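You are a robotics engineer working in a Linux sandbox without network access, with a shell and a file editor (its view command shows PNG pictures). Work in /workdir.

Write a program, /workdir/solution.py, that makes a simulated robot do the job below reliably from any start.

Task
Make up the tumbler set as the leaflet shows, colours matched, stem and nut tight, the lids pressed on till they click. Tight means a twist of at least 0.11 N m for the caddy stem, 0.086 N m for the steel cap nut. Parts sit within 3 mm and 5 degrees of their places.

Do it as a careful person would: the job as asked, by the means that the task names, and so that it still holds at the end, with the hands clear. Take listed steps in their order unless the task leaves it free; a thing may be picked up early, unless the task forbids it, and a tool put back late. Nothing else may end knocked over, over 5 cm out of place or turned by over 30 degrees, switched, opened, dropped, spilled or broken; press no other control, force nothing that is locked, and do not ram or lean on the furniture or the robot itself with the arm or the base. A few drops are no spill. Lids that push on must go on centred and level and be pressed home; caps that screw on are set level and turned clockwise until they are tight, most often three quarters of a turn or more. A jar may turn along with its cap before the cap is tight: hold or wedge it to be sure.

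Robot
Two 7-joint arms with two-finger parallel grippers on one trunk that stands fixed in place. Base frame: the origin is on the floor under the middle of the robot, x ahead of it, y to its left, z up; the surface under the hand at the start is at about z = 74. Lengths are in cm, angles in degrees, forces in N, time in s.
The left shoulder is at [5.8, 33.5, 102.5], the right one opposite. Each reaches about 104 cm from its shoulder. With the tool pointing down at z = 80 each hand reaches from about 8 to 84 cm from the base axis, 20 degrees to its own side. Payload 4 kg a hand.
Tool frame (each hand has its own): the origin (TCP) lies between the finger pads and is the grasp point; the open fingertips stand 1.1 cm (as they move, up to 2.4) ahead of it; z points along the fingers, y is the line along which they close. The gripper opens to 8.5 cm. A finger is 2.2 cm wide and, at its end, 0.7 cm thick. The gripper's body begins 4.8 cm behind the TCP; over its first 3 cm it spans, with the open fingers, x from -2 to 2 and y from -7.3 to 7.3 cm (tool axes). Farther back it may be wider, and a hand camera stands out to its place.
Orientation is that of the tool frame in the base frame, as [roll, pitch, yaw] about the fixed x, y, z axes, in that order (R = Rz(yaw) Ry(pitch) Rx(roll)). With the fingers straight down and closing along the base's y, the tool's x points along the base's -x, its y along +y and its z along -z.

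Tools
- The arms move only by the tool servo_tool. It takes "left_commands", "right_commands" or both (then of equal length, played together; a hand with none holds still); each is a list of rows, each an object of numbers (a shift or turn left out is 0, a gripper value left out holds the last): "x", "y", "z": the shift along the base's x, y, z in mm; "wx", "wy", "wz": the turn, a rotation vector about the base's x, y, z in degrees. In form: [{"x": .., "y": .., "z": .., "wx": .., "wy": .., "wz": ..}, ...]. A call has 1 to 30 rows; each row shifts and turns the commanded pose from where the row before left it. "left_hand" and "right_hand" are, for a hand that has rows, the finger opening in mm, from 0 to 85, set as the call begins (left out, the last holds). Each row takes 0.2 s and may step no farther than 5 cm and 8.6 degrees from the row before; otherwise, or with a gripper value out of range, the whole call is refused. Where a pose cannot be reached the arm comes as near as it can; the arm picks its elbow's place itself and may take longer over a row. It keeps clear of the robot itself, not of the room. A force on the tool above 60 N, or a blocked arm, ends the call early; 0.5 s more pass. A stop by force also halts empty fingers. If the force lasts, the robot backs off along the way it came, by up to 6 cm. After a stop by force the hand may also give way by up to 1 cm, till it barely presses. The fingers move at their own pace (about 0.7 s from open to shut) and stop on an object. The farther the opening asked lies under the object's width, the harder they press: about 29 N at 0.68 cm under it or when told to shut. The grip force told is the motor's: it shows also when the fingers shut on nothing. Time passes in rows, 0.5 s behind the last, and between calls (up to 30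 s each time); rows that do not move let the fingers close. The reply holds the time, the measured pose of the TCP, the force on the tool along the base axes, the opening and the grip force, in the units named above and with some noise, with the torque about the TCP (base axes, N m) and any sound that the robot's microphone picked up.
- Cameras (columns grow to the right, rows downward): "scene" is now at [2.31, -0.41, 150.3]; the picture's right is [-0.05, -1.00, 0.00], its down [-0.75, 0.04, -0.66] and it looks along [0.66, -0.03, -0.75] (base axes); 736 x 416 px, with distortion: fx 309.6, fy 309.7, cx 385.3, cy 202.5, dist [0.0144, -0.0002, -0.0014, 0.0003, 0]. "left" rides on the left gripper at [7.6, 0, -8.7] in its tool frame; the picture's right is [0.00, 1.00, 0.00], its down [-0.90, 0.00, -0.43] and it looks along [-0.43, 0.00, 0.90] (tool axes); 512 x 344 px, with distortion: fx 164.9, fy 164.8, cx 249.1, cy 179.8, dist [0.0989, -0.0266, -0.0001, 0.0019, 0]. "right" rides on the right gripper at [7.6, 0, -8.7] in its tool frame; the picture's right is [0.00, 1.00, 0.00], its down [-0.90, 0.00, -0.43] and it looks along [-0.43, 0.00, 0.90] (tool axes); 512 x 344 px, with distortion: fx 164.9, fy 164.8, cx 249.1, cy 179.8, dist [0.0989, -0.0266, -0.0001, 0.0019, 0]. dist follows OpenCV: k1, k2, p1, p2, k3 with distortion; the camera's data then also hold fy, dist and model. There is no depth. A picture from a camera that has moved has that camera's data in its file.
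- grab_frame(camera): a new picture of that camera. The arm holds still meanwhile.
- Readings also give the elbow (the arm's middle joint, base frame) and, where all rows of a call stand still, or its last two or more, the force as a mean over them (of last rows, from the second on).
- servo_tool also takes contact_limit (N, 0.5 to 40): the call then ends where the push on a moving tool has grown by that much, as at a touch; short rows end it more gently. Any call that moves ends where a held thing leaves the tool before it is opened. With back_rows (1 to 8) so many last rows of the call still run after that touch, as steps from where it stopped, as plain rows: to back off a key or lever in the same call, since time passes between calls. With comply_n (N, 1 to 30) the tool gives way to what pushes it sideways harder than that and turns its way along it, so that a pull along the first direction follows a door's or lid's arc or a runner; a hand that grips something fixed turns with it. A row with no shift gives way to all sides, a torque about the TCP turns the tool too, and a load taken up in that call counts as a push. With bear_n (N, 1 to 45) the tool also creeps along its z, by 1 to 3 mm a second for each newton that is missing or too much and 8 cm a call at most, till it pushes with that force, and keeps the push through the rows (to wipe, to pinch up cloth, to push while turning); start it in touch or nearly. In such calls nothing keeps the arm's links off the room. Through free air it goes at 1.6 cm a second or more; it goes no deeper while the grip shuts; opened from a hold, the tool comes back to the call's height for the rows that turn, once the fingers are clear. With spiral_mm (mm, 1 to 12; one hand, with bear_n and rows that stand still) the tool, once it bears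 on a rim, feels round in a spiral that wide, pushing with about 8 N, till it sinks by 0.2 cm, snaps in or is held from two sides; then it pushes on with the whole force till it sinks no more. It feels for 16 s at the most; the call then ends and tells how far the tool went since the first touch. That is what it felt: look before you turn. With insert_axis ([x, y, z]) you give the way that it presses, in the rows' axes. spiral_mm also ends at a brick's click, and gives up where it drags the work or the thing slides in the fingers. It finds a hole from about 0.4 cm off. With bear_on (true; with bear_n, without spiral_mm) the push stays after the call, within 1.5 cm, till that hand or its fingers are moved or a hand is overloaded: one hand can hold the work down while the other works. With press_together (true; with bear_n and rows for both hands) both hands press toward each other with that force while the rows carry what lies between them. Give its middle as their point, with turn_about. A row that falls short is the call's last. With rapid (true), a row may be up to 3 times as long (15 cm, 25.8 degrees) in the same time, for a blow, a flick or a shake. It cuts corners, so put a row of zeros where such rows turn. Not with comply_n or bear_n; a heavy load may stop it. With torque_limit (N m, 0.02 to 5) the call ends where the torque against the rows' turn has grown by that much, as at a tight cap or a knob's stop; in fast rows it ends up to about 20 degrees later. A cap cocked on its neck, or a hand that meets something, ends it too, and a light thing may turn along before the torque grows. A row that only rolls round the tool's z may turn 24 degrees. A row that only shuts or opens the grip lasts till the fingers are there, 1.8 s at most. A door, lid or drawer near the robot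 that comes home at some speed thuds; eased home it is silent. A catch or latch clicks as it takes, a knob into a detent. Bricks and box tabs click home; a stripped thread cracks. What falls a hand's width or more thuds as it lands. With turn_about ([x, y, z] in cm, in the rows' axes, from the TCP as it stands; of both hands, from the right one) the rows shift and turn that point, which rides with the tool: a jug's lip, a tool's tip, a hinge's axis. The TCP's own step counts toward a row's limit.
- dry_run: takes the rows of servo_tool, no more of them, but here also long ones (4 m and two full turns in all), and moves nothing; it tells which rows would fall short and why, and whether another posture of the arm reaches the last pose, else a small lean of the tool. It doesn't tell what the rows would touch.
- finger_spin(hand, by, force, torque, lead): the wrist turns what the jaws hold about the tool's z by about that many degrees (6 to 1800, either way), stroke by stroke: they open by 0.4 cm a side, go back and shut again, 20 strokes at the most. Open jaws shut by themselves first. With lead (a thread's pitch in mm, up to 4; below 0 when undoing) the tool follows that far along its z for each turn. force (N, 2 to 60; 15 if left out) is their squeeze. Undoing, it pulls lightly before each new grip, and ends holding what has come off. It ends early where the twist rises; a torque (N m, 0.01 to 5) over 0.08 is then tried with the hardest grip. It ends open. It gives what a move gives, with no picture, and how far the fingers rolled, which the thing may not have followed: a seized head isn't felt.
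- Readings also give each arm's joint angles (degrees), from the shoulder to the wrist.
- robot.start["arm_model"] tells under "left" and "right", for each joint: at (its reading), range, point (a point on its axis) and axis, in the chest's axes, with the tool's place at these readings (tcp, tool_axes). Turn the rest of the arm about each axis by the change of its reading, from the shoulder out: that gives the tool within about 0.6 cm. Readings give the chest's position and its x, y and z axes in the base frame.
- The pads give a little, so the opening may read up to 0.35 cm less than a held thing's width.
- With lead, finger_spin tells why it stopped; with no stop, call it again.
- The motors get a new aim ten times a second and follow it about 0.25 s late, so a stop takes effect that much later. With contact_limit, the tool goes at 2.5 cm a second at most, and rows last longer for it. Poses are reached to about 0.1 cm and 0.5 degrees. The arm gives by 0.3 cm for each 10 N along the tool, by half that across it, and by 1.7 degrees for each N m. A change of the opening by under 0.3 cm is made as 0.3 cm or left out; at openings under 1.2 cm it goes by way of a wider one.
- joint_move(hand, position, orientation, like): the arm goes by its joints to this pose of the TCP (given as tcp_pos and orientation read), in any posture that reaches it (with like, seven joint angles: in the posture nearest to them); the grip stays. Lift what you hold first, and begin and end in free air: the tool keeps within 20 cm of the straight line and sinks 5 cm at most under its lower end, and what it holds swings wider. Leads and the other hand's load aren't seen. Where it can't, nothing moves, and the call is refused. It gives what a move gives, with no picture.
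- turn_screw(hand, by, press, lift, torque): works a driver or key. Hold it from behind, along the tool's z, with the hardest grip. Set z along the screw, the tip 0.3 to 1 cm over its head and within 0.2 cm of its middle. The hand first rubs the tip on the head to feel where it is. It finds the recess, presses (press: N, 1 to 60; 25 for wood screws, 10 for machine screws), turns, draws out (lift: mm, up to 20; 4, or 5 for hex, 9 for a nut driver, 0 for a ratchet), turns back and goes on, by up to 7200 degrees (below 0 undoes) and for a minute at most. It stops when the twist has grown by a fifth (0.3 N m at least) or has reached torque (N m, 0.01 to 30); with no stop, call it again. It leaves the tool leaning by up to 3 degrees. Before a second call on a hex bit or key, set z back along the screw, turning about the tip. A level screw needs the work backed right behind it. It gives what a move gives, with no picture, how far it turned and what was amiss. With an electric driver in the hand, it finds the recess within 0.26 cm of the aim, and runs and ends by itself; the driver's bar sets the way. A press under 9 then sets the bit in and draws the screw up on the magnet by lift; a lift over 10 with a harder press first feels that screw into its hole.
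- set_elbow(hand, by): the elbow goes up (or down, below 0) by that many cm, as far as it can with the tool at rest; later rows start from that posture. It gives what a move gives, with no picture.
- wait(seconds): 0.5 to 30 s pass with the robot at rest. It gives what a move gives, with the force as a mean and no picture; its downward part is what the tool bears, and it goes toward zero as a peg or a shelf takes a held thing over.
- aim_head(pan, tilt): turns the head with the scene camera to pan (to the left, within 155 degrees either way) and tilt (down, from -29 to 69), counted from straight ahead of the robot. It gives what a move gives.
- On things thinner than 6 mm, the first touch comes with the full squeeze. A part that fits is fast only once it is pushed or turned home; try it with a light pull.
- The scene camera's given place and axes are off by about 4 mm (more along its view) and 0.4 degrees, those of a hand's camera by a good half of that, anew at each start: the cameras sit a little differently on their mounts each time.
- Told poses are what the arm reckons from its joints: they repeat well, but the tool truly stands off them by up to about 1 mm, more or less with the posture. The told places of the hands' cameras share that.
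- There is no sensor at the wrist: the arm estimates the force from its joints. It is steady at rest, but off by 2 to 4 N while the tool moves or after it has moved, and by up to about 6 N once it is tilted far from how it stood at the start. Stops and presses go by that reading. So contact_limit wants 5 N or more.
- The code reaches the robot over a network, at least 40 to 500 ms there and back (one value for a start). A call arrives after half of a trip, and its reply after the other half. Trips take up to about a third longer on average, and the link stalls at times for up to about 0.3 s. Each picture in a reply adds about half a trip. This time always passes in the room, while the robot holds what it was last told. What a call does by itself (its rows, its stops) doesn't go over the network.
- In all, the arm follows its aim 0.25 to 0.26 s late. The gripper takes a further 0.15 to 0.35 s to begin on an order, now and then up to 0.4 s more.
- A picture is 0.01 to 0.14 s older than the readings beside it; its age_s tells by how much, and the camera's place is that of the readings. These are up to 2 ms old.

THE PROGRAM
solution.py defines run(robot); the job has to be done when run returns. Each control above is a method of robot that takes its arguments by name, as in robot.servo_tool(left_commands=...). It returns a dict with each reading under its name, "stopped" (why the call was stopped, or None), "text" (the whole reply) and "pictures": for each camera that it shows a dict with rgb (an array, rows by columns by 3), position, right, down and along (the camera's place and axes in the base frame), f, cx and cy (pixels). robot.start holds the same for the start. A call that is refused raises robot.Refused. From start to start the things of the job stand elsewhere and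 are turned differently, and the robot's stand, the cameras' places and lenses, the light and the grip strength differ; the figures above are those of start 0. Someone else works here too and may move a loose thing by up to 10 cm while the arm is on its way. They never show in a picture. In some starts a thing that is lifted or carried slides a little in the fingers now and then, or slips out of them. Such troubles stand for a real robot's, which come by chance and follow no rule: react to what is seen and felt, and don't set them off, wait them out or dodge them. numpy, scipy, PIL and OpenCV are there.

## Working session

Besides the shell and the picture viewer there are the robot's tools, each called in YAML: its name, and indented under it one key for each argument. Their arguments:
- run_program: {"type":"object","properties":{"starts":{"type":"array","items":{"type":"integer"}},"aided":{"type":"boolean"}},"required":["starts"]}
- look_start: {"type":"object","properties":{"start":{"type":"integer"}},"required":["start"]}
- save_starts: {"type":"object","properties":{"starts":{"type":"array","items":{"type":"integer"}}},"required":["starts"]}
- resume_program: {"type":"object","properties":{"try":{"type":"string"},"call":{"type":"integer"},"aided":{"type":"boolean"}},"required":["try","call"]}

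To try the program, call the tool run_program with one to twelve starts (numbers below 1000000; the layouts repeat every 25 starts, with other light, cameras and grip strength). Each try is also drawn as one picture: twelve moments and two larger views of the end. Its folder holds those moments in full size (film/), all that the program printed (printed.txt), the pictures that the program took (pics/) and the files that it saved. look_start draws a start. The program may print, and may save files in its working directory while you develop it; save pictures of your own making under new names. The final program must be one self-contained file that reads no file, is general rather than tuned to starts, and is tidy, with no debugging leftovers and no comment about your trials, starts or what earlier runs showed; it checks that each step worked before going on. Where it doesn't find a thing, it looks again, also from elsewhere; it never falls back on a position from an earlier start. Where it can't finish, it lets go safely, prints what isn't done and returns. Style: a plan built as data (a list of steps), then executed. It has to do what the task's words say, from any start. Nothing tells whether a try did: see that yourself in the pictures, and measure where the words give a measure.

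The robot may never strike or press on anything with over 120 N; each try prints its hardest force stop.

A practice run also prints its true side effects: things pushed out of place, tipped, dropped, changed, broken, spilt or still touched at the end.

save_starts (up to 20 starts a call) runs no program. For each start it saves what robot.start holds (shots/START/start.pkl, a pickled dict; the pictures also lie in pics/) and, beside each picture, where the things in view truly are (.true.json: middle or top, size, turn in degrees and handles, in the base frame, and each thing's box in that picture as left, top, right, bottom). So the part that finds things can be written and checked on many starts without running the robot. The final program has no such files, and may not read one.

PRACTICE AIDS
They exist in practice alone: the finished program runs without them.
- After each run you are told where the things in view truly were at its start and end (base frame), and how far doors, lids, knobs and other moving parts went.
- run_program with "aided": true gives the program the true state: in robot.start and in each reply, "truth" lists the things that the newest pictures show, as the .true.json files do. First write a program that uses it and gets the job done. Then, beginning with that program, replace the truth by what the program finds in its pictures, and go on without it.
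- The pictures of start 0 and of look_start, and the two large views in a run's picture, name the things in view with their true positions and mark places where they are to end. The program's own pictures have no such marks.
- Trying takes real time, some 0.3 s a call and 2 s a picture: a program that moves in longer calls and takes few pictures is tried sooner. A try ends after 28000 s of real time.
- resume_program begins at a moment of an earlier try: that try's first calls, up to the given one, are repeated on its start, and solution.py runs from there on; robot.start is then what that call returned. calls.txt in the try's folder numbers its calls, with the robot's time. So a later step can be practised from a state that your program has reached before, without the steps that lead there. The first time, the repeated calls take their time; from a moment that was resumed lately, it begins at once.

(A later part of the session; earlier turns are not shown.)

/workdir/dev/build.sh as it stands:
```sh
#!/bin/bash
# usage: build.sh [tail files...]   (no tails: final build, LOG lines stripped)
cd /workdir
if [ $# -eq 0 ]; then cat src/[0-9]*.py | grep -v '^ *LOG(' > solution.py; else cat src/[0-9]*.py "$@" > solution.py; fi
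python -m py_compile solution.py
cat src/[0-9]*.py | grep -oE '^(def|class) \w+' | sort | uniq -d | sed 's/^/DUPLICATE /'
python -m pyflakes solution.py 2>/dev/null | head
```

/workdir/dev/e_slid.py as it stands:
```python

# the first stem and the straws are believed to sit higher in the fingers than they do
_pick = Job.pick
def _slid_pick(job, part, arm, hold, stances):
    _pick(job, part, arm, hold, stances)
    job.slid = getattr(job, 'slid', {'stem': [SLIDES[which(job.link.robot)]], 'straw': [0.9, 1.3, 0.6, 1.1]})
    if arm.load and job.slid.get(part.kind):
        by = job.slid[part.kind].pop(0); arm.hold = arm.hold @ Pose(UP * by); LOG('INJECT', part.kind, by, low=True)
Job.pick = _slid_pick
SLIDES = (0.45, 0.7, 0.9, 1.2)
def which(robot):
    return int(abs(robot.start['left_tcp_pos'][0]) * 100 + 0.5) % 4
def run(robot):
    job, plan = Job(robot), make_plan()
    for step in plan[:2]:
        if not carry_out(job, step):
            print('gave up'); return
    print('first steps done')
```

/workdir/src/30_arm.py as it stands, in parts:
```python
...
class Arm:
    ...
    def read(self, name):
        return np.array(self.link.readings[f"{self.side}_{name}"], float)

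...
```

run_program:
  starts: [161,174,171,152,153,157,158,163]
  aided: true

```text
start 161: the program ran to its end; ended at 154 s after 84 calls; force stops 0; side effects: none; picture: runs/065_start161/film.png
truly, at the start (base frame, cm): tumbler caddy middle [67.6, 0.0, 75.6], turned -90.0 degrees; teal silicone boot middle [62.6, 30.9, 75.9], turned -78.0 degrees; teal tumbler middle [69.5, 25.2, 79.3], turned -103.0 degrees; steel straw middle [74.0, -16.8, 81.7], turned -93.0 degrees; orange silicone boot middle [53.2, 37.7, 75.9], turned 56.0 degrees; orange tumbler middle [76.1, 25.5, 79.3], turned -90.0 degrees; steel straw middle [73.7, -22.0, 81.7], turned -93.0 degrees; green silicone boot middle [60.9, 22.5, 75.9], turned -90.0 degrees; green tumbler middle [64.6, 40.0, 79.3], turned 110.0 degrees; steel straw middle [73.5, -27.2, 81.7], turned -93.0 degrees; purple silicone boot middle [53.0, 23.1, 75.9], turned -13.0 degrees; purple tumbler middle [76.1, 32.3, 79.3], turned -78.0 degrees; steel straw middle [73.2, -32.4, 81.7], turned -93.0 degrees; round caddy grip middle [66.8, -32.2, 75.5], turned -175.0 degrees; teal tumbler lid middle [56.4, -30.8, 75.4], turned 170.0 degrees; orange tumbler lid middle [64.6, -16.6, 75.4], turned 87.0 degrees
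truly, at the end (base frame, cm): tumbler caddy middle [57.5, -0.4, 75.6], turned -89.0 degrees; teal silicone boot middle [62.6, 30.9, 75.9], turned -78.0 degrees; teal tumbler middle [69.5, 25.2, 79.3], turned -103.0 degrees; steel straw middle [74.0, -16.8, 81.7], turned -93.0 degrees; orange silicone boot middle [53.2, 37.7, 75.9], turned 56.0 degrees; orange tumbler middle [76.1, 25.5, 79.3], turned -90.0 degrees; steel straw middle [73.7, -22.0, 81.7], turned -93.0 degrees; green silicone boot middle [60.9, 22.5, 75.9], turned -90.0 degrees; green tumbler middle [64.6, 40.0, 79.3], turned 110.0 degrees; steel straw middle [73.5, -27.2, 81.7], turned -93.0 degrees; purple silicone boot middle [53.0, 23.1, 75.9], turned -13.0 degrees; purple tumbler middle [76.1, 32.3, 79.3], turned -78.0 degrees; steel straw middle [73.2, -32.4, 81.7], turned -93.0 degrees; round caddy grip middle [66.8, -32.2, 75.5], turned -175.0 degrees; teal tumbler lid middle [56.4, -30.8, 75.4], turned 170.0 degrees; orange tumbler lid middle [64.6, -16.6, 75.4], turned 87.0 degrees
84 first steps done

start 174: the program ran to its end; ended at 197 s after 109 calls; force stops 0; side effects: none; picture: runs/065_start174/film.png
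truly, at the start (base frame, cm): tumbler caddy middle [66.4, -1.3, 75.6], turned -85.0 degrees; teal silicone boot middle [60.1, 31.0, 75.9], turned 160.0 degrees; teal tumbler middle [68.4, 25.5, 79.3], turned -90.0 degrees; steel straw middle [76.0, -16.6, 81.7], turned -90.0 degrees; orange silicone boot middle [52.5, 37.1, 75.9], turned 101.0 degrees; orange tumbler middle [82.5, 25.6, 78.7], turned 33.0 degrees; steel straw middle [76.0, -21.8, 81.7], turned -90.0 degrees; green silicone boot middle [60.9, 22.5, 75.9], turned -90.0 degrees; green tumbler middle [68.4, 36.5, 79.3], turned -90.0 degrees; steel straw middle [76.0, -27.0, 81.7], turned -90.0 degrees; purple silicone boot middle [53.4, 22.5, 75.9], turned -90.0 degrees; purple tumbler middle [74.8, 33.0, 79.3], turned -179.0 degrees; steel straw middle [75.9, -32.2, 81.7], turned -90.0 degrees; round caddy grip middle [70.1, -30.1, 75.5], turned 116.0 degrees; teal tumbler lid middle [60.9, -35.7, 75.4], turned 53.0 degrees; orange tumbler lid middle [70.3, -16.3, 75.4], turned -6.0 degrees
truly, at the end (base frame, cm): tumbler caddy middle [57.5, -0.7, 75.6], turned -76.0 degrees; teal silicone boot middle [60.1, 31.0, 75.9], turned 160.0 degrees; teal tumbler middle [68.4, 25.5, 79.3], turned -90.0 degrees; steel straw middle [76.0, -16.6, 81.7], turned -90.0 degrees; orange silicone boot middle [52.5, 37.1, 75.9], turned 101.0 degrees; orange tumbler middle [82.5, 25.6, 78.7], turned 33.0 degrees; steel straw middle [76.0, -21.8, 81.7], turned -90.0 degrees; green silicone boot middle [60.9, 22.5, 75.9], turned -90.0 degrees; green tumbler middle [68.4, 36.5, 79.3], turned -90.0 degrees; steel straw middle [76.0, -27.0, 81.7], turned -90.0 degrees; purple silicone boot middle [53.4, 22.5, 75.9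], turned -90.0 degrees; purple tumbler middle [74.8, 33.0, 79.3], turned -179.0 degrees; steel straw middle [76.0, -32.2, 81.7], turned -90.0 degrees; round caddy grip middle [70.1, -30.1, 75.5], turned 116.0 degrees; teal tumbler lid middle [60.9, -35.7, 75.4], turned 53.0 degrees; orange tumbler lid middle [70.3, -16.3, 75.4], turned -6.0 degrees
18 find the kit and draw the caddy near: the caddy's rings are not where they were seen
109 first steps done

start 171: the program ran to its end; ended at 175 s after 96 calls; force stops 0; side effects: none; picture: runs/065_start171/film.png
truly, at the start (base frame, cm): tumbler caddy middle [67.6, 5.0, 75.6], turned -90.0 degrees; teal silicone boot middle [61.7, 40.7, 75.9], turned -162.0 degrees; teal tumbler middle [68.4, 30.5, 79.3], turned -90.0 degrees; steel straw middle [76.0, -11.9, 81.7], turned -95.0 degrees; orange silicone boot middle [52.1, 34.4, 75.9], turned 92.0 degrees; orange tumbler middle [76.1, 30.5, 79.3], turned -90.0 degrees; steel straw middle [75.5, -17.1, 81.7], turned -95.0 degrees; green silicone boot middle [60.9, 27.5, 75.9], turned -90.0 degrees; green tumbler middle [53.4, 45.1, 79.3], turned -24.0 degrees; steel straw middle [75.1, -22.3, 81.7], turned -95.0 degrees; purple silicone boot middle [53.3, 25.9, 75.9], turned 133.0 degrees; purple tumbler middle [74.9, 42.7, 79.3], turned -31.0 degrees; steel straw middle [74.6, -27.5, 81.7], turned -95.0 degrees; round caddy grip middle [64.5, -41.1, 74.9], turned -41.0 degrees; teal tumbler lid middle [65.0, -31.8, 75.4], turned 104.0 degrees; orange tumbler lid middle [62.9, -12.3, 75.4], turned -95.0 degrees
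truly, at the end (base frame, cm): tumbler caddy middle [58.0, 5.0, 75.6], turned -91.0 degrees; teal silicone boot middle [61.7, 40.7, 75.9], turned -162.0 degrees; teal tumbler middle [68.4, 30.5, 79.3], turned -90.0 degrees; steel straw middle [76.0, -11.9, 81.7], turned -95.0 degrees; orange silicone boot middle [52.1, 34.4, 75.9], turned 92.0 degrees; orange tumbler middle [76.1, 30.5, 79.3], turned -90.0 degrees; steel straw middle [75.5, -17.1, 81.7], turned -95.0 degrees; green silicone boot middle [60.9, 27.5, 75.9], turned -90.0 degrees; green tumbler middle [53.4, 45.1, 79.3], turned -24.0 degrees; steel straw middle [75.1, -22.3, 81.7], turned -95.0 degrees; purple silicone boot middle [53.3, 25.9, 75.9], turned 133.0 degrees; purple tumbler middle [74.9, 42.7, 79.3], turned -31.0 degrees; steel straw middle [74.6, -27.5, 81.7], turned -95.0 degrees; round caddy grip middle [64.5, -41.1, 74.9], turned -41.0 degrees; teal tumbler lid middle [65.0, -31.8, 75.4], turned 104.0 degrees; orange tumbler lid middle [62.9, -12.3, 75.4], turned -95.0 degrees
96 first steps done

start 152: the program ran to its end; ended at 243 s after 136 calls; force stops 0; side effects: none; picture: runs/065_start152/film.png
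truly, at the start (base frame, cm): tumbler caddy middle [67.6, -5.0, 75.6], turned -90.0 degrees; teal silicone boot middle [60.9, 28.5, 75.9], turned -90.0 degrees; teal tumbler middle [68.4, 20.5, 79.3], turned -90.0 degrees; steel straw middle [73.5, -21.4, 81.7], turned -92.0 degrees; orange silicone boot middle [53.4, 28.5, 75.9], turned -90.0 degrees; orange tumbler middle [76.1, 20.5, 79.3], turned -90.0 degrees; steel straw middle [73.3, -26.6, 81.7], turned -92.0 degrees; green silicone boot middle [60.9, 17.5, 75.9], turned -90.0 degrees; green tumbler middle [52.8, 20.1, 79.3], turned 9.0 degrees; steel straw middle [73.1, -31.7, 81.7], turned -92.0 degrees; purple silicone boot middle [52.8, 12.6, 75.9], turned 91.0 degrees; purple tumbler middle [76.0, 34.6, 79.3], turned -159.0 degrees; steel straw middle [72.9, -36.9, 81.7], turned -92.0 degrees; round caddy grip middle [61.1, -36.0, 75.5], turned -128.0 degrees; teal tumbler lid middle [53.6, -34.1, 75.4], turned -13.0 degrees; orange tumbler lid middle [66.2, -21.6, 75.4], turned -107.0 degrees
truly, at the end (base frame, cm): tumbler caddy middle [57.8, -5.3, 75.6], turned -91.0 degrees; teal silicone boot middle [60.9, 28.5, 75.9], turned -90.0 degrees; teal tumbler middle [68.4, 20.5, 79.3], turned -90.0 degrees; steel straw middle [73.5, -21.4, 81.7], turned -92.0 degrees; orange silicone boot middle [53.4, 28.5, 75.9], turned -90.0 degrees; orange tumbler middle [76.1, 20.5, 79.3], turned -90.0 degrees; steel straw middle [73.3, -26.6, 81.7], turned -92.0 degrees; green silicone boot middle [60.9, 17.5, 75.9], turned -90.0 degrees; green tumbler middle [52.8, 20.1, 79.3], turned 9.0 degrees; steel straw middle [73.1, -31.7, 81.7], turned -92.0 degrees; purple silicone boot middle [52.8, 12.6,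 75.9], turned 91.0 degrees; purple tumbler middle [76.0, 34.6, 79.3], turned -159.0 degrees; steel straw middle [72.9, -36.9, 81.7], turned -92.0 degrees; round caddy grip middle [61.1, -36.0, 75.5], turned -128.0 degrees; teal tumbler lid middle [53.6, -34.1, 75.4], turned -13.0 degrees; orange tumbler lid middle [66.2, -21.6, 75.4], turned -107.0 degrees
136 first steps done

start 153: the program ran to its end; ended at 218 s after 134 calls; force stops 0; side effects: none; picture: runs/065_start153/film.png
truly, at the start (base frame, cm): tumbler caddy middle [67.1, -0.7, 75.6], turned -87.0 degrees; teal silicone boot middle [69.9, 32.3, 75.9], turned -175.0 degrees; teal tumbler middle [68.4, 25.5, 79.3], turned -90.0 degrees; steel straw middle [76.0, -17.1, 81.7], turned -94.0 degrees; orange silicone boot middle [53.4, 33.5, 75.9], turned -90.0 degrees; orange tumbler middle [76.1, 25.5, 79.3], turned -90.0 degrees; steel straw middle [75.6, -22.2, 81.7], turned -94.0 degrees; green silicone boot middle [60.9, 22.5, 75.9], turned -90.0 degrees; green tumbler middle [58.6, 40.8, 79.3], turned 34.0 degrees; steel straw middle [75.3, -27.4, 81.7], turned -94.0 degrees; purple silicone boot middle [54.4, 26.0, 75.9], turned -98.0 degrees; purple tumbler middle [76.9, 35.3, 79.3], turned -47.0 degrees; steel straw middle [74.9, -32.6, 81.7], turned -94.0 degrees; round caddy grip middle [70.6, -20.5, 75.5], turned 131.0 degrees; teal tumbler lid middle [69.2, -31.0, 75.4], turned -155.0 degrees; orange tumbler lid middle [61.7, -15.0, 75.4], turned -22.0 degrees
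truly, at the end (base frame, cm): tumbler caddy middle [57.7, -1.1, 75.6], turned -85.0 degrees; teal silicone boot middle [69.9, 32.3, 75.9], turned -175.0 degrees; teal tumbler middle [68.4, 25.5, 79.3], turned -90.0 degrees; steel straw middle [76.0, -17.1, 81.7], turned -94.0 degrees; orange silicone boot middle [53.4, 33.5, 75.9], turned -90.0 degrees; orange tumbler middle [76.1, 25.5, 79.3], turned -90.0 degrees; steel straw middle [75.6, -22.2, 81.7], turned -94.0 degrees; green silicone boot middle [60.9, 22.5, 75.9], turned -90.0 degrees; green tumbler middle [58.6, 40.8, 79.3], turned 34.0 degrees; steel straw middle [75.3, -27.4, 81.7], turned -94.0 degrees; purple silicone boot middle [54.4, 26.0, 75.9], turned -98.0 degrees; purple tumbler middle [76.9, 35.3, 79.3], turned -47.0 degrees; steel straw middle [74.9, -32.6, 81.7], turned -94.0 degrees; round caddy grip middle [70.6, -20.5, 75.5], turned 131.0 degrees; teal tumbler lid middle [69.2, -31.0, 75.4], turned -155.0 degrees; orange tumbler lid middle [61.7, -15.0, 75.4], turned -22.0 degrees
134 first steps done

start 157: the program ran to its end; ended at 162 s after 100 calls; force stops 0; side effects: none; picture: runs/065_start157/film.png
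truly, at the start (base frame, cm): tumbler caddy middle [65.2, -11.9, 75.6], turned -92.0 degrees; teal silicone boot middle [60.6, 27.2, 75.9], turned -98.0 degrees; teal tumbler middle [68.4, 15.5, 79.3], turned -90.0 degrees; steel straw middle [76.5, -26.7, 81.7], turned -91.0 degrees; orange silicone boot middle [53.1, 27.1, 75.9], turned 90.0 degrees; orange tumbler middle [76.1, 15.5, 79.3], turned -90.0 degrees; steel straw middle [76.4, -31.9, 81.7], turned -91.0 degrees; green silicone boot middle [60.9, 12.5, 75.9], turned -90.0 degrees; green tumbler middle [58.6, 19.7, 79.3], turned -88.0 degrees; steel straw middle [76.3, -37.1, 81.7], turned -91.0 degrees; purple silicone boot middle [53.4, 12.5, 75.9], turned -90.0 degrees; purple tumbler middle [76.0, 25.1, 79.3], turned 134.0 degrees; steel straw middle [76.2, -42.3, 81.7], turned -91.0 degrees; round caddy grip middle [67.2, -55.7, 74.9], turned 163.0 degrees; teal tumbler lid middle [66.2, -39.7, 75.4], turned -48.0 degrees; orange tumbler lid middle [65.5, -28.1, 75.4], turned 40.0 degrees
truly, at the end (base frame, cm): tumbler caddy middle [57.7, -11.7, 75.6], turned -91.0 degrees; teal silicone boot middle [60.6, 27.2, 75.9], turned -98.0 degrees; teal tumbler middle [68.4, 15.5, 79.3], turned -90.0 degrees; steel straw middle [76.5, -26.7, 81.7], turned -91.0 degrees; orange silicone boot middle [53.1, 27.1, 75.9], turned 90.0 degrees; orange tumbler middle [76.1, 15.5, 79.3], turned -90.0 degrees; steel straw middle [76.4, -31.9, 81.7], turned -91.0 degrees; green silicone boot middle [60.9, 12.5, 75.9], turned -90.0 degrees; green tumbler middle [58.6, 19.7, 79.3], turned -88.0 degrees; steel straw middle [76.3, -37.1, 81.7], turned -91.0 degrees; purple silicone boot middle [53.4, 12.5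, 75.9], turned -90.0 degrees; purple tumbler middle [76.0, 25.1, 79.3], turned 134.0 degrees; steel straw middle [76.2, -42.3, 81.7], turned -91.0 degrees; round caddy grip middle [67.2, -55.7, 74.9], turned 163.0 degrees; teal tumbler lid middle [66.2, -39.7, 75.4], turned -48.0 degrees; orange tumbler lid middle [65.5, -28.1, 75.4], turned 40.0 degrees
100 first steps done

start 158: the program ran to its end; ended at 204 s after 102 calls; force stops 0; side effects: none; picture: runs/065_start158/film.png
truly, at the start (base frame, cm): tumbler caddy middle [64.1, -6.8, 75.6], turned -103.0 degrees; teal silicone boot middle [60.8, 33.7, 75.9], turned -54.0 degrees; teal tumbler middle [68.4, 20.5, 79.3], turned -90.0 degrees; steel straw middle [75.1, -23.0, 81.7], turned -90.0 degrees; orange silicone boot middle [55.8, 24.5, 75.9], turned -157.0 degrees; orange tumbler middle [82.2, 20.6, 78.7], turned 140.0 degrees; steel straw middle [75.1, -28.2, 81.7], turned -90.0 degrees; green silicone boot middle [60.9, 17.5, 75.9], turned -90.0 degrees; green tumbler middle [68.8, 33.3, 79.3], turned -94.0 degrees; steel straw middle [75.1, -33.4, 81.7], turned -90.0 degrees; purple silicone boot middle [53.4, 17.5, 75.9], turned -90.0 degrees; purple tumbler middle [76.1, 31.5, 79.3], turned -90.0 degrees; steel straw middle [75.1, -38.6, 81.7], turned -90.0 degrees; round caddy grip middle [61.1, -33.4, 75.5], turned 11.0 degrees; teal tumbler lid middle [68.2, -33.5, 75.4], turned -17.0 degrees; orange tumbler lid middle [71.0, -24.7, 75.4], turned 89.0 degrees
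truly, at the end (base frame, cm): tumbler caddy middle [58.0, -6.7, 75.6], turned -103.0 degrees; teal silicone boot middle [60.8, 33.7, 75.9], turned -54.0 degrees; teal tumbler middle [68.4, 20.5, 79.3], turned -90.0 degrees; steel straw middle [75.1, -23.0, 81.7], turned -90.0 degrees; orange silicone boot middle [55.8, 24.5, 75.9], turned -157.0 degrees; orange tumbler middle [82.2, 20.6, 78.7], turned 140.0 degrees; steel straw middle [75.1, -28.2, 81.7], turned -90.0 degrees; green silicone boot middle [60.9, 17.5, 75.9], turned -90.0 degrees; green tumbler middle [68.8, 33.3, 79.3], turned -94.0 degrees; steel straw middle [75.1, -33.4, 81.7], turned -90.0 degrees; purple silicone boot middle [53.4, 17.5, 75.9], turned -90.0 degrees; purple tumbler middle [76.1, 31.5, 79.3], turned -90.0 degrees; steel straw middle [75.1, -38.6, 81.7], turned -90.0 degrees; round caddy grip middle [61.1, -33.4, 75.5], turned 11.0 degrees; teal tumbler lid middle [68.2, -33.5, 75.4], turned -17.0 degrees; orange tumbler lid middle [71.0, -24.7, 75.4], turned 89.0 degrees
102 first steps done

start 163: the program ran to its end; ended at 180 s after 103 calls; force stops 0; side effects: none; picture: runs/065_start163/film.png
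truly, at the start (base frame, cm): tumbler caddy middle [67.6, 0.0, 75.6], turned -90.0 degrees; teal silicone boot middle [60.9, 33.5, 75.9], turned -90.0 degrees; teal tumbler middle [68.4, 25.5, 79.3], turned -90.0 degrees; steel straw middle [76.2, -16.8, 81.7], turned -96.0 degrees; orange silicone boot middle [52.4, 32.2, 75.9], turned -85.0 degrees; orange tumbler middle [76.1, 25.5, 79.3], turned -90.0 degrees; steel straw middle [75.7, -22.0, 81.7], turned -96.0 degrees; green silicone boot middle [60.9, 22.5, 75.9], turned -90.0 degrees; green tumbler middle [68.4, 36.5, 79.3], turned -90.0 degrees; steel straw middle [75.2, -27.2, 81.7], turned -96.0 degrees; purple silicone boot middle [53.4, 22.5, 75.9], turned -90.0 degrees; purple tumbler middle [74.9, 38.2, 79.3], turned -52.0 degrees; steel straw middle [74.7, -32.3, 81.7], turned -96.0 degrees; round caddy grip middle [60.6, -30.8, 75.5], turned -43.0 degrees; teal tumbler lid middle [69.3, -23.7, 75.4], turned 143.0 degrees; orange tumbler lid middle [68.8, -15.2, 75.4], turned 135.0 degrees
truly, at the end (base frame, cm): tumbler caddy middle [58.1, -0.2, 75.6], turned -89.0 degrees; teal silicone boot middle [60.9, 33.5, 75.9], turned -90.0 degrees; teal tumbler middle [68.4, 25.5, 79.3], turned -90.0 degrees; steel straw middle [76.2, -16.8, 81.7], turned -96.0 degrees; orange silicone boot middle [52.4, 32.2, 75.9], turned -85.0 degrees; orange tumbler middle [76.1, 25.5, 79.3], turned -90.0 degrees; steel straw middle [75.7, -22.0, 81.7], turned -96.0 degrees; green silicone boot middle [60.9, 22.5, 75.9], turned -90.0 degrees; green tumbler middle [68.4, 36.5, 79.3], turned -90.0 degrees; steel straw middle [75.2, -27.2, 81.7], turned -96.0 degrees; purple silicone boot middle [53.4, 22.5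, 75.9], turned -90.0 degrees; purple tumbler middle [74.9, 38.2, 79.3], turned -52.0 degrees; steel straw middle [74.7, -32.3, 81.7], turned -96.0 degrees; round caddy grip middle [60.6, -30.8, 75.5], turned -43.0 degrees; teal tumbler lid middle [69.3, -23.7, 75.4], turned 143.0 degrees; orange tumbler lid middle [68.8, -15.2, 75.4], turned 135.0 degrees
103 first steps done
```

```bash
cd /workdir; for s in 161 174 171 152 153 157 158 163; do echo -n "$s: "; grep -E "INJECT|lower stem|fitted stem|put down" runs/065_start$s/log.txt | sed -E 's/^.? *[0-9]+ [0-9]+ //; s/lower stem //; s/fitted stem/fit/' | tr '\n' ';'; echo -n " maxFz "; sed -n '/STEP 1/,$p' runs/065_start$s/log.txt | grep -oE "F \[[^]]*\]" | tr -d 'F[],' | awk '{if($3>m)m=$3; if($3<n)n=$3} END{print m, n}'; done
```

```text
161: INJECT stem 1.2;1.22;1.34;0.05;fit [ 0.1   0.05 -0.03] 0.3 0.91 159; maxFz 11.1 -3.5
174: INJECT stem 0.45;0.44;0.42;1.08;0.77;0.79;0.09;fit [ 0.05  0.05 -0.  ] 0.1 0.91 158; maxFz 2.1 -2.9
171: INJECT stem 0.45;0.41;0.41;1.13;0.7;-0.02;fit [ 0.2  -0.1  -0.06] 0.3 0.78 157; maxFz 3.1 -2.0
152: INJECT stem 0.45;0.47;0.43;0.42;0.44;0.41;0.38;1.09;0.05;fit [ 0.04  0.02 -0.03] 0.1 0.92 155; maxFz 1.9 -1.7
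153: INJECT stem 0.7;0.67;0.66;0.65;0.62;0.61;1.3;0.63;0.63;0.61;-0.05;fit [ 0.23 -0.09 -0.  ] 0.2 0.85 156; maxFz 9.4 -1.5
157: INJECT stem 0.9;0.96;0.66;0.66;1.36;0.72;0.04;fit [ 0.12  0.12 -0.01] 0.0 0.92 155; maxFz 3.9 -1.5
158: INJECT stem 0.7;0.7;0.64;0.69;1.3;0.0;fit [ 0.09 -0.    0.01] 0.1 0.93 158; maxFz 8.8 -4.0
163: INJECT stem 0.9;0.88;0.89;0.91;1.37;0.66;-0.06;fit [ 0.04  0.07 -0.03] 0.1 0.78 156; maxFz 11.7 -1.3
```

```bash
cd /workdir && python - <<'EOF'
s=open('dev/e_slid.py').read(); open('dev/e_slid.py','w').write(s[:s.index('def run(robot)')])
EOF
bash dev/build.sh dev/tail_run.py dev/e_slid.py
```

```text
(no output)
```

run_program:
  starts: [174,160]
  aided: true

```text
start 174: the program ran to its end; ended at 1778 s after 948 calls; force stops 0; side effects: none; picture: runs/066_start174/film.png
truly, at the start (base frame, cm): tumbler caddy middle [66.4, -1.3, 75.6], turned -85.0 degrees; teal silicone boot middle [60.1, 31.0, 75.9], turned 160.0 degrees; teal tumbler middle [68.4, 25.5, 79.3], turned -90.0 degrees; steel straw middle [76.0, -16.6, 81.7], turned -90.0 degrees; orange silicone boot middle [52.5, 37.1, 75.9], turned 101.0 degrees; orange tumbler middle [82.5, 25.6, 78.7], turned 33.0 degrees; steel straw middle [76.0, -21.8, 81.7], turned -90.0 degrees; green silicone boot middle [60.9, 22.5, 75.9], turned -90.0 degrees; green tumbler middle [68.4, 36.5, 79.3], turned -90.0 degrees; steel straw middle [76.0, -27.0, 81.7], turned -90.0 degrees; purple silicone boot middle [53.4, 22.5, 75.9], turned -90.0 degrees; purple tumbler middle [74.8, 33.0, 79.3], turned -179.0 degrees; steel straw middle [75.9, -32.2, 81.7], turned -90.0 degrees; round caddy grip middle [70.1, -30.1, 75.5], turned 116.0 degrees; teal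 tumbler lid middle [60.9, -35.7, 75.4], turned 53.0 degrees; orange tumbler lid middle [70.3, -16.3, 75.4], turned -6.0 degrees
truly, at the end (base frame, cm): tumbler caddy middle [58.0, -1.2, 75.6], turned -85.0 degrees; teal silicone boot middle [53.3, 2.9, 76.5], turned 129.0 degrees; teal tumbler middle [53.2, 2.9, 80.3], turned -129.0 degrees; steel straw middle [62.0, 3.5, 83.2], turned -140.0 degrees; orange silicone boot middle [54.1, -6.0, 76.5], turned 23.0 degrees; orange tumbler middle [54.1, -5.9, 80.3], turned 64.0 degrees; steel straw middle [62.9, -5.2, 83.2], turned -55.0 degrees; green silicone boot middle [62.9, -5.2, 76.5], turned -81.0 degrees; green tumbler middle [62.9, -5.2, 80.3], turned 41.0 degrees; steel straw middle [54.0, -6.0, 83.2], turned -40.0 degrees; purple silicone boot middle [62.1, 3.6, 76.5], turned -76.0 degrees; purple tumbler middle [62.1, 3.6, 80.3], turned 133.0 degrees; steel straw middle [53.2, 2.9, 83.2], turned -40.0 degrees; round caddy grip middle [58.0, -1.3, 92.0], turned 139.0 degrees; teal tumbler lid middle [53.2, 2.9, 85.3], turned 77.0 degrees; orange tumbler lid middle [54.1, -5.9, 85.3], turned 30.0 degrees
948 The tumbler set is made up.

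start 160: the program ran to its end; ended at 1479 s after 916 calls; force stops 0; side effects: none; picture: runs/066_start160/film.png
truly, at the start (base frame, cm): tumbler caddy middle [66.1, -1.1, 75.6], turned -93.0 degrees; teal silicone boot middle [61.3, 40.4, 75.9], turned -36.0 degrees; teal tumbler middle [68.4, 25.5, 79.3], turned -90.0 degrees; steel straw middle [75.1, -18.0, 81.7], turned -90.0 degrees; orange silicone boot middle [52.1, 33.6, 75.9], turned -19.0 degrees; orange tumbler middle [83.5, 25.7, 78.7], turned -106.0 degrees; steel straw middle [75.1, -23.2, 81.7], turned -90.0 degrees; green silicone boot middle [60.9, 22.5, 75.9], turned -90.0 degrees; green tumbler middle [59.7, 31.9, 79.3], turned -167.0 degrees; steel straw middle [75.1, -28.4, 81.7], turned -90.0 degrees; purple silicone boot middle [53.4, 22.5, 75.9], turned -90.0 degrees; purple tumbler middle [69.5, 40.0, 79.3], turned -56.0 degrees; steel straw middle [75.1, -33.6, 81.7], turned -90.0 degrees; round caddy grip middle [58.3, -26.2, 75.5], turned -177.0 degrees; teal tumbler lid middle [68.8, -19.9, 75.4], turned -34.0 degrees; orange tumbler lid middle [61.2, -19.5, 75.4], turned 114.0 degrees
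truly, at the end (base frame, cm): tumbler caddy middle [57.7, -1.3, 75.6], turned -94.0 degrees; teal silicone boot middle [53.6, 3.4, 76.5], turned -56.0 degrees; teal tumbler middle [53.6, 3.4, 80.3], turned -122.0 degrees; steel straw middle [62.6, 2.8, 83.2], turned -20.0 degrees; orange silicone boot middle [53.0, -5.4, 76.5], turned 18.0 degrees; orange tumbler middle [53.0, -5.3, 80.3], turned -104.0 degrees; steel straw middle [62.0, -6.0, 83.2], turned -55.0 degrees; green silicone boot middle [61.9, -6.0, 76.5], turned -92.0 degrees; green tumbler middle [61.9, -6.0, 80.3], turned 174.0 degrees; steel straw middle [53.0, -5.4, 83.2], turned -40.0 degrees; purple silicone boot middle [62.5, 2.8, 76.5], turned -3.0 degrees; purple tumbler middle [62.5, 2.8, 80.3], turned -85.0 degrees; steel straw middle [53.5, 3.4, 83.2], turned -45.0 degrees; round caddy grip middle [57.7, -1.3, 92.0], turned -166.0 degrees; teal tumbler lid middle [53.6, 3.4, 85.3], turned -4.0 degrees; orange tumbler lid middle [53.0, -5.3, 85.3], turned 178.0 degrees
916 The tumbler set is made up.
```

```bash
cd /workdir && for d in runs/066_start*; do echo -n "$d: "; grep -E "INJECT|lower (stem|straw)|put down" $d/log.txt | sed -E 's/^.? *[0-9]+ [0-9]+ //; s/lower [a-z]* //' | cut -c1-30 | tr '\n' ';'; echo; done
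```

```text
runs/066_start160: INJECT stem 0.45;0.46;0.43;0.43;0.37;1.08;0.05;put down green tumbler [54.   ;INJECT straw 0.9;0.86;INJECT straw 1.3;1.3;INJECT straw 0.6;10.58;-0.04;INJECT straw 1.1;1.08;
runs/066_start174: INJECT stem 0.45;1.08;0.07;put down green tumbler [52.   ;INJECT straw 0.9;0.87;INJECT straw 1.3;1.25;INJECT straw 0.6;0.53;INJECT straw 1.1;1.05;
```

```bash
cd /workdir; export OMP_NUM_THREADS=1; bash dev/build.sh; python dev/lint.py; wc solution.py; cp solution.py dev/solution_final_067.py; cp -r src dev/src_067; diff <(cat dev/solution_final.py) solution.py | head -150
```

```text
unused run
2883 lines; over 120: 0 over 125: 0 max 120
[]
  2882  17622 147596 solution.py
9c9
< from itertools import islice, permutations, product
---
> from itertools import dropwhile, islice, permutations, product
1905c1905,1906
< MISSES = ((0, 0), (0, 0), (-0.15, 0), (0.15, 0), (0, 0.15), (0, -0.15), (-0.33, 0), (0.33, 0))
---
> MISSES = ((0, 0), (0, 0), (-0.15, 0), (0.15, 0), (0, 0.15), (0, -0.15), (-0.33, 0), (0, 0), (0.33, 0),
>           (-0.25, 0.17), (-0.25, -0.17), (0.25, 0.17), (0.25, -0.17), (-0.5, 0), (0.5, 0))
2610c2611
<         """Measure the held part and its seat, and hold it just over that seat, off by `miss`."""
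---
>         """Measure the held part and its seat; returns the stance that has it on that seat, off by `miss`."""
2622,2624c2623,2636
<         seated = Stance.holding(arm.hold, Pose(self.seat(part.kind, well) + turn(UP * azimuth)[:, :2] @ miss), azimuth)
<         arm.settle(seated.raised(fitting.depth + 0.4))
<         return seated
---
>         return Stance.holding(arm.hold, Pose(self.seat(part.kind, well) + turn(UP * azimuth)[:, :2] @ miss), azimuth)
> 
>     def touch_down(self, arm, seated):
>         """Come to rest just over the seat, and go down from there until the held part touches.
> 
>         The camera does not show whether a slender part has slid along its length, so that feels its way from the start.
>         """
>         fitting = FITTINGS[arm.load.kind]
>         over, entered = seated.raised(fitting.depth + 0.4), seated.raised(max(fitting.depth - 1.0, fitting.proud - 0.5))
>         if arm.load.shape.slender and arm.glide(over, 0.15, contact_limit=7)["stopped"]:
>             return
>         arm.settle(over)
>         if not arm.glide(entered, 0.15, contact_limit=6)["stopped"] and fitting.depth > 1.5:
>             arm.glide(seated.raised(-0.4), 0.4, contact_limit=6)
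2631c2643
<         except for a straw, which would have met the lid.
---
>         except for a straw, which would have met the lid. One that stops above the seat's rim has slid by that much.
2637,2639c2649
<         entered = seated.raised(max(fitting.depth - 1.0, fitting.proud - 0.5))
<         if not arm.glide(entered, 0.15, contact_limit=6)["stopped"] and fitting.depth > 1.5:
<             arm.glide(seated.raised(-0.4), 0.4, contact_limit=6)
---
>         self.touch_down(arm, seated)
2645c2655,2657
<         if (short() > -0.3 or part.kind == "straw") and short() < min((fitting.depth - fitting.proud) / 2, 0.8):
---
>         rim = fitting.depth - fitting.proud
>         least, most = (-math.inf, 3.0) if part.kind == "straw" else (-0.3, min(rim / 2, 0.8))
>         if least < short() < most:
2647c2659,2661
<         arm.rise(fitting.depth - fitting.proud - short() + HOVER)
---
>         if part.shape.slender and short() > rim + 0.2:
>             arm.hold = arm.hold @ Pose(UP * (rim - short()))
>         arm.rise(max(rim - short(), 0) + HOVER)
2863,2870c2877,2882
<     job, plan = Job(robot), make_plan()
<     for index, step in enumerate(plan):
<         if not carry_out(job, step):
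<             job.bench.caddy.missed = False
<             carry_out(job, plan[-1])
<             print("Not done:", "; ".join(left.aim for left in plan[index:]))
<             return
<     print("The tumbler set is made up.")
---
>     job, (*work, finish) = Job(robot), make_plan()
>     undone = list(dropwhile(lambda step: carry_out(job, step), work))
>     job.bench.caddy.missed = False  # the hands can be taken away without it
>     if not carry_out(job, finish):
>         undone.append(finish)
>     print("Not done: " + "; ".join(step.aim for step in undone) if undone else "The tumbler set is made up.")
```

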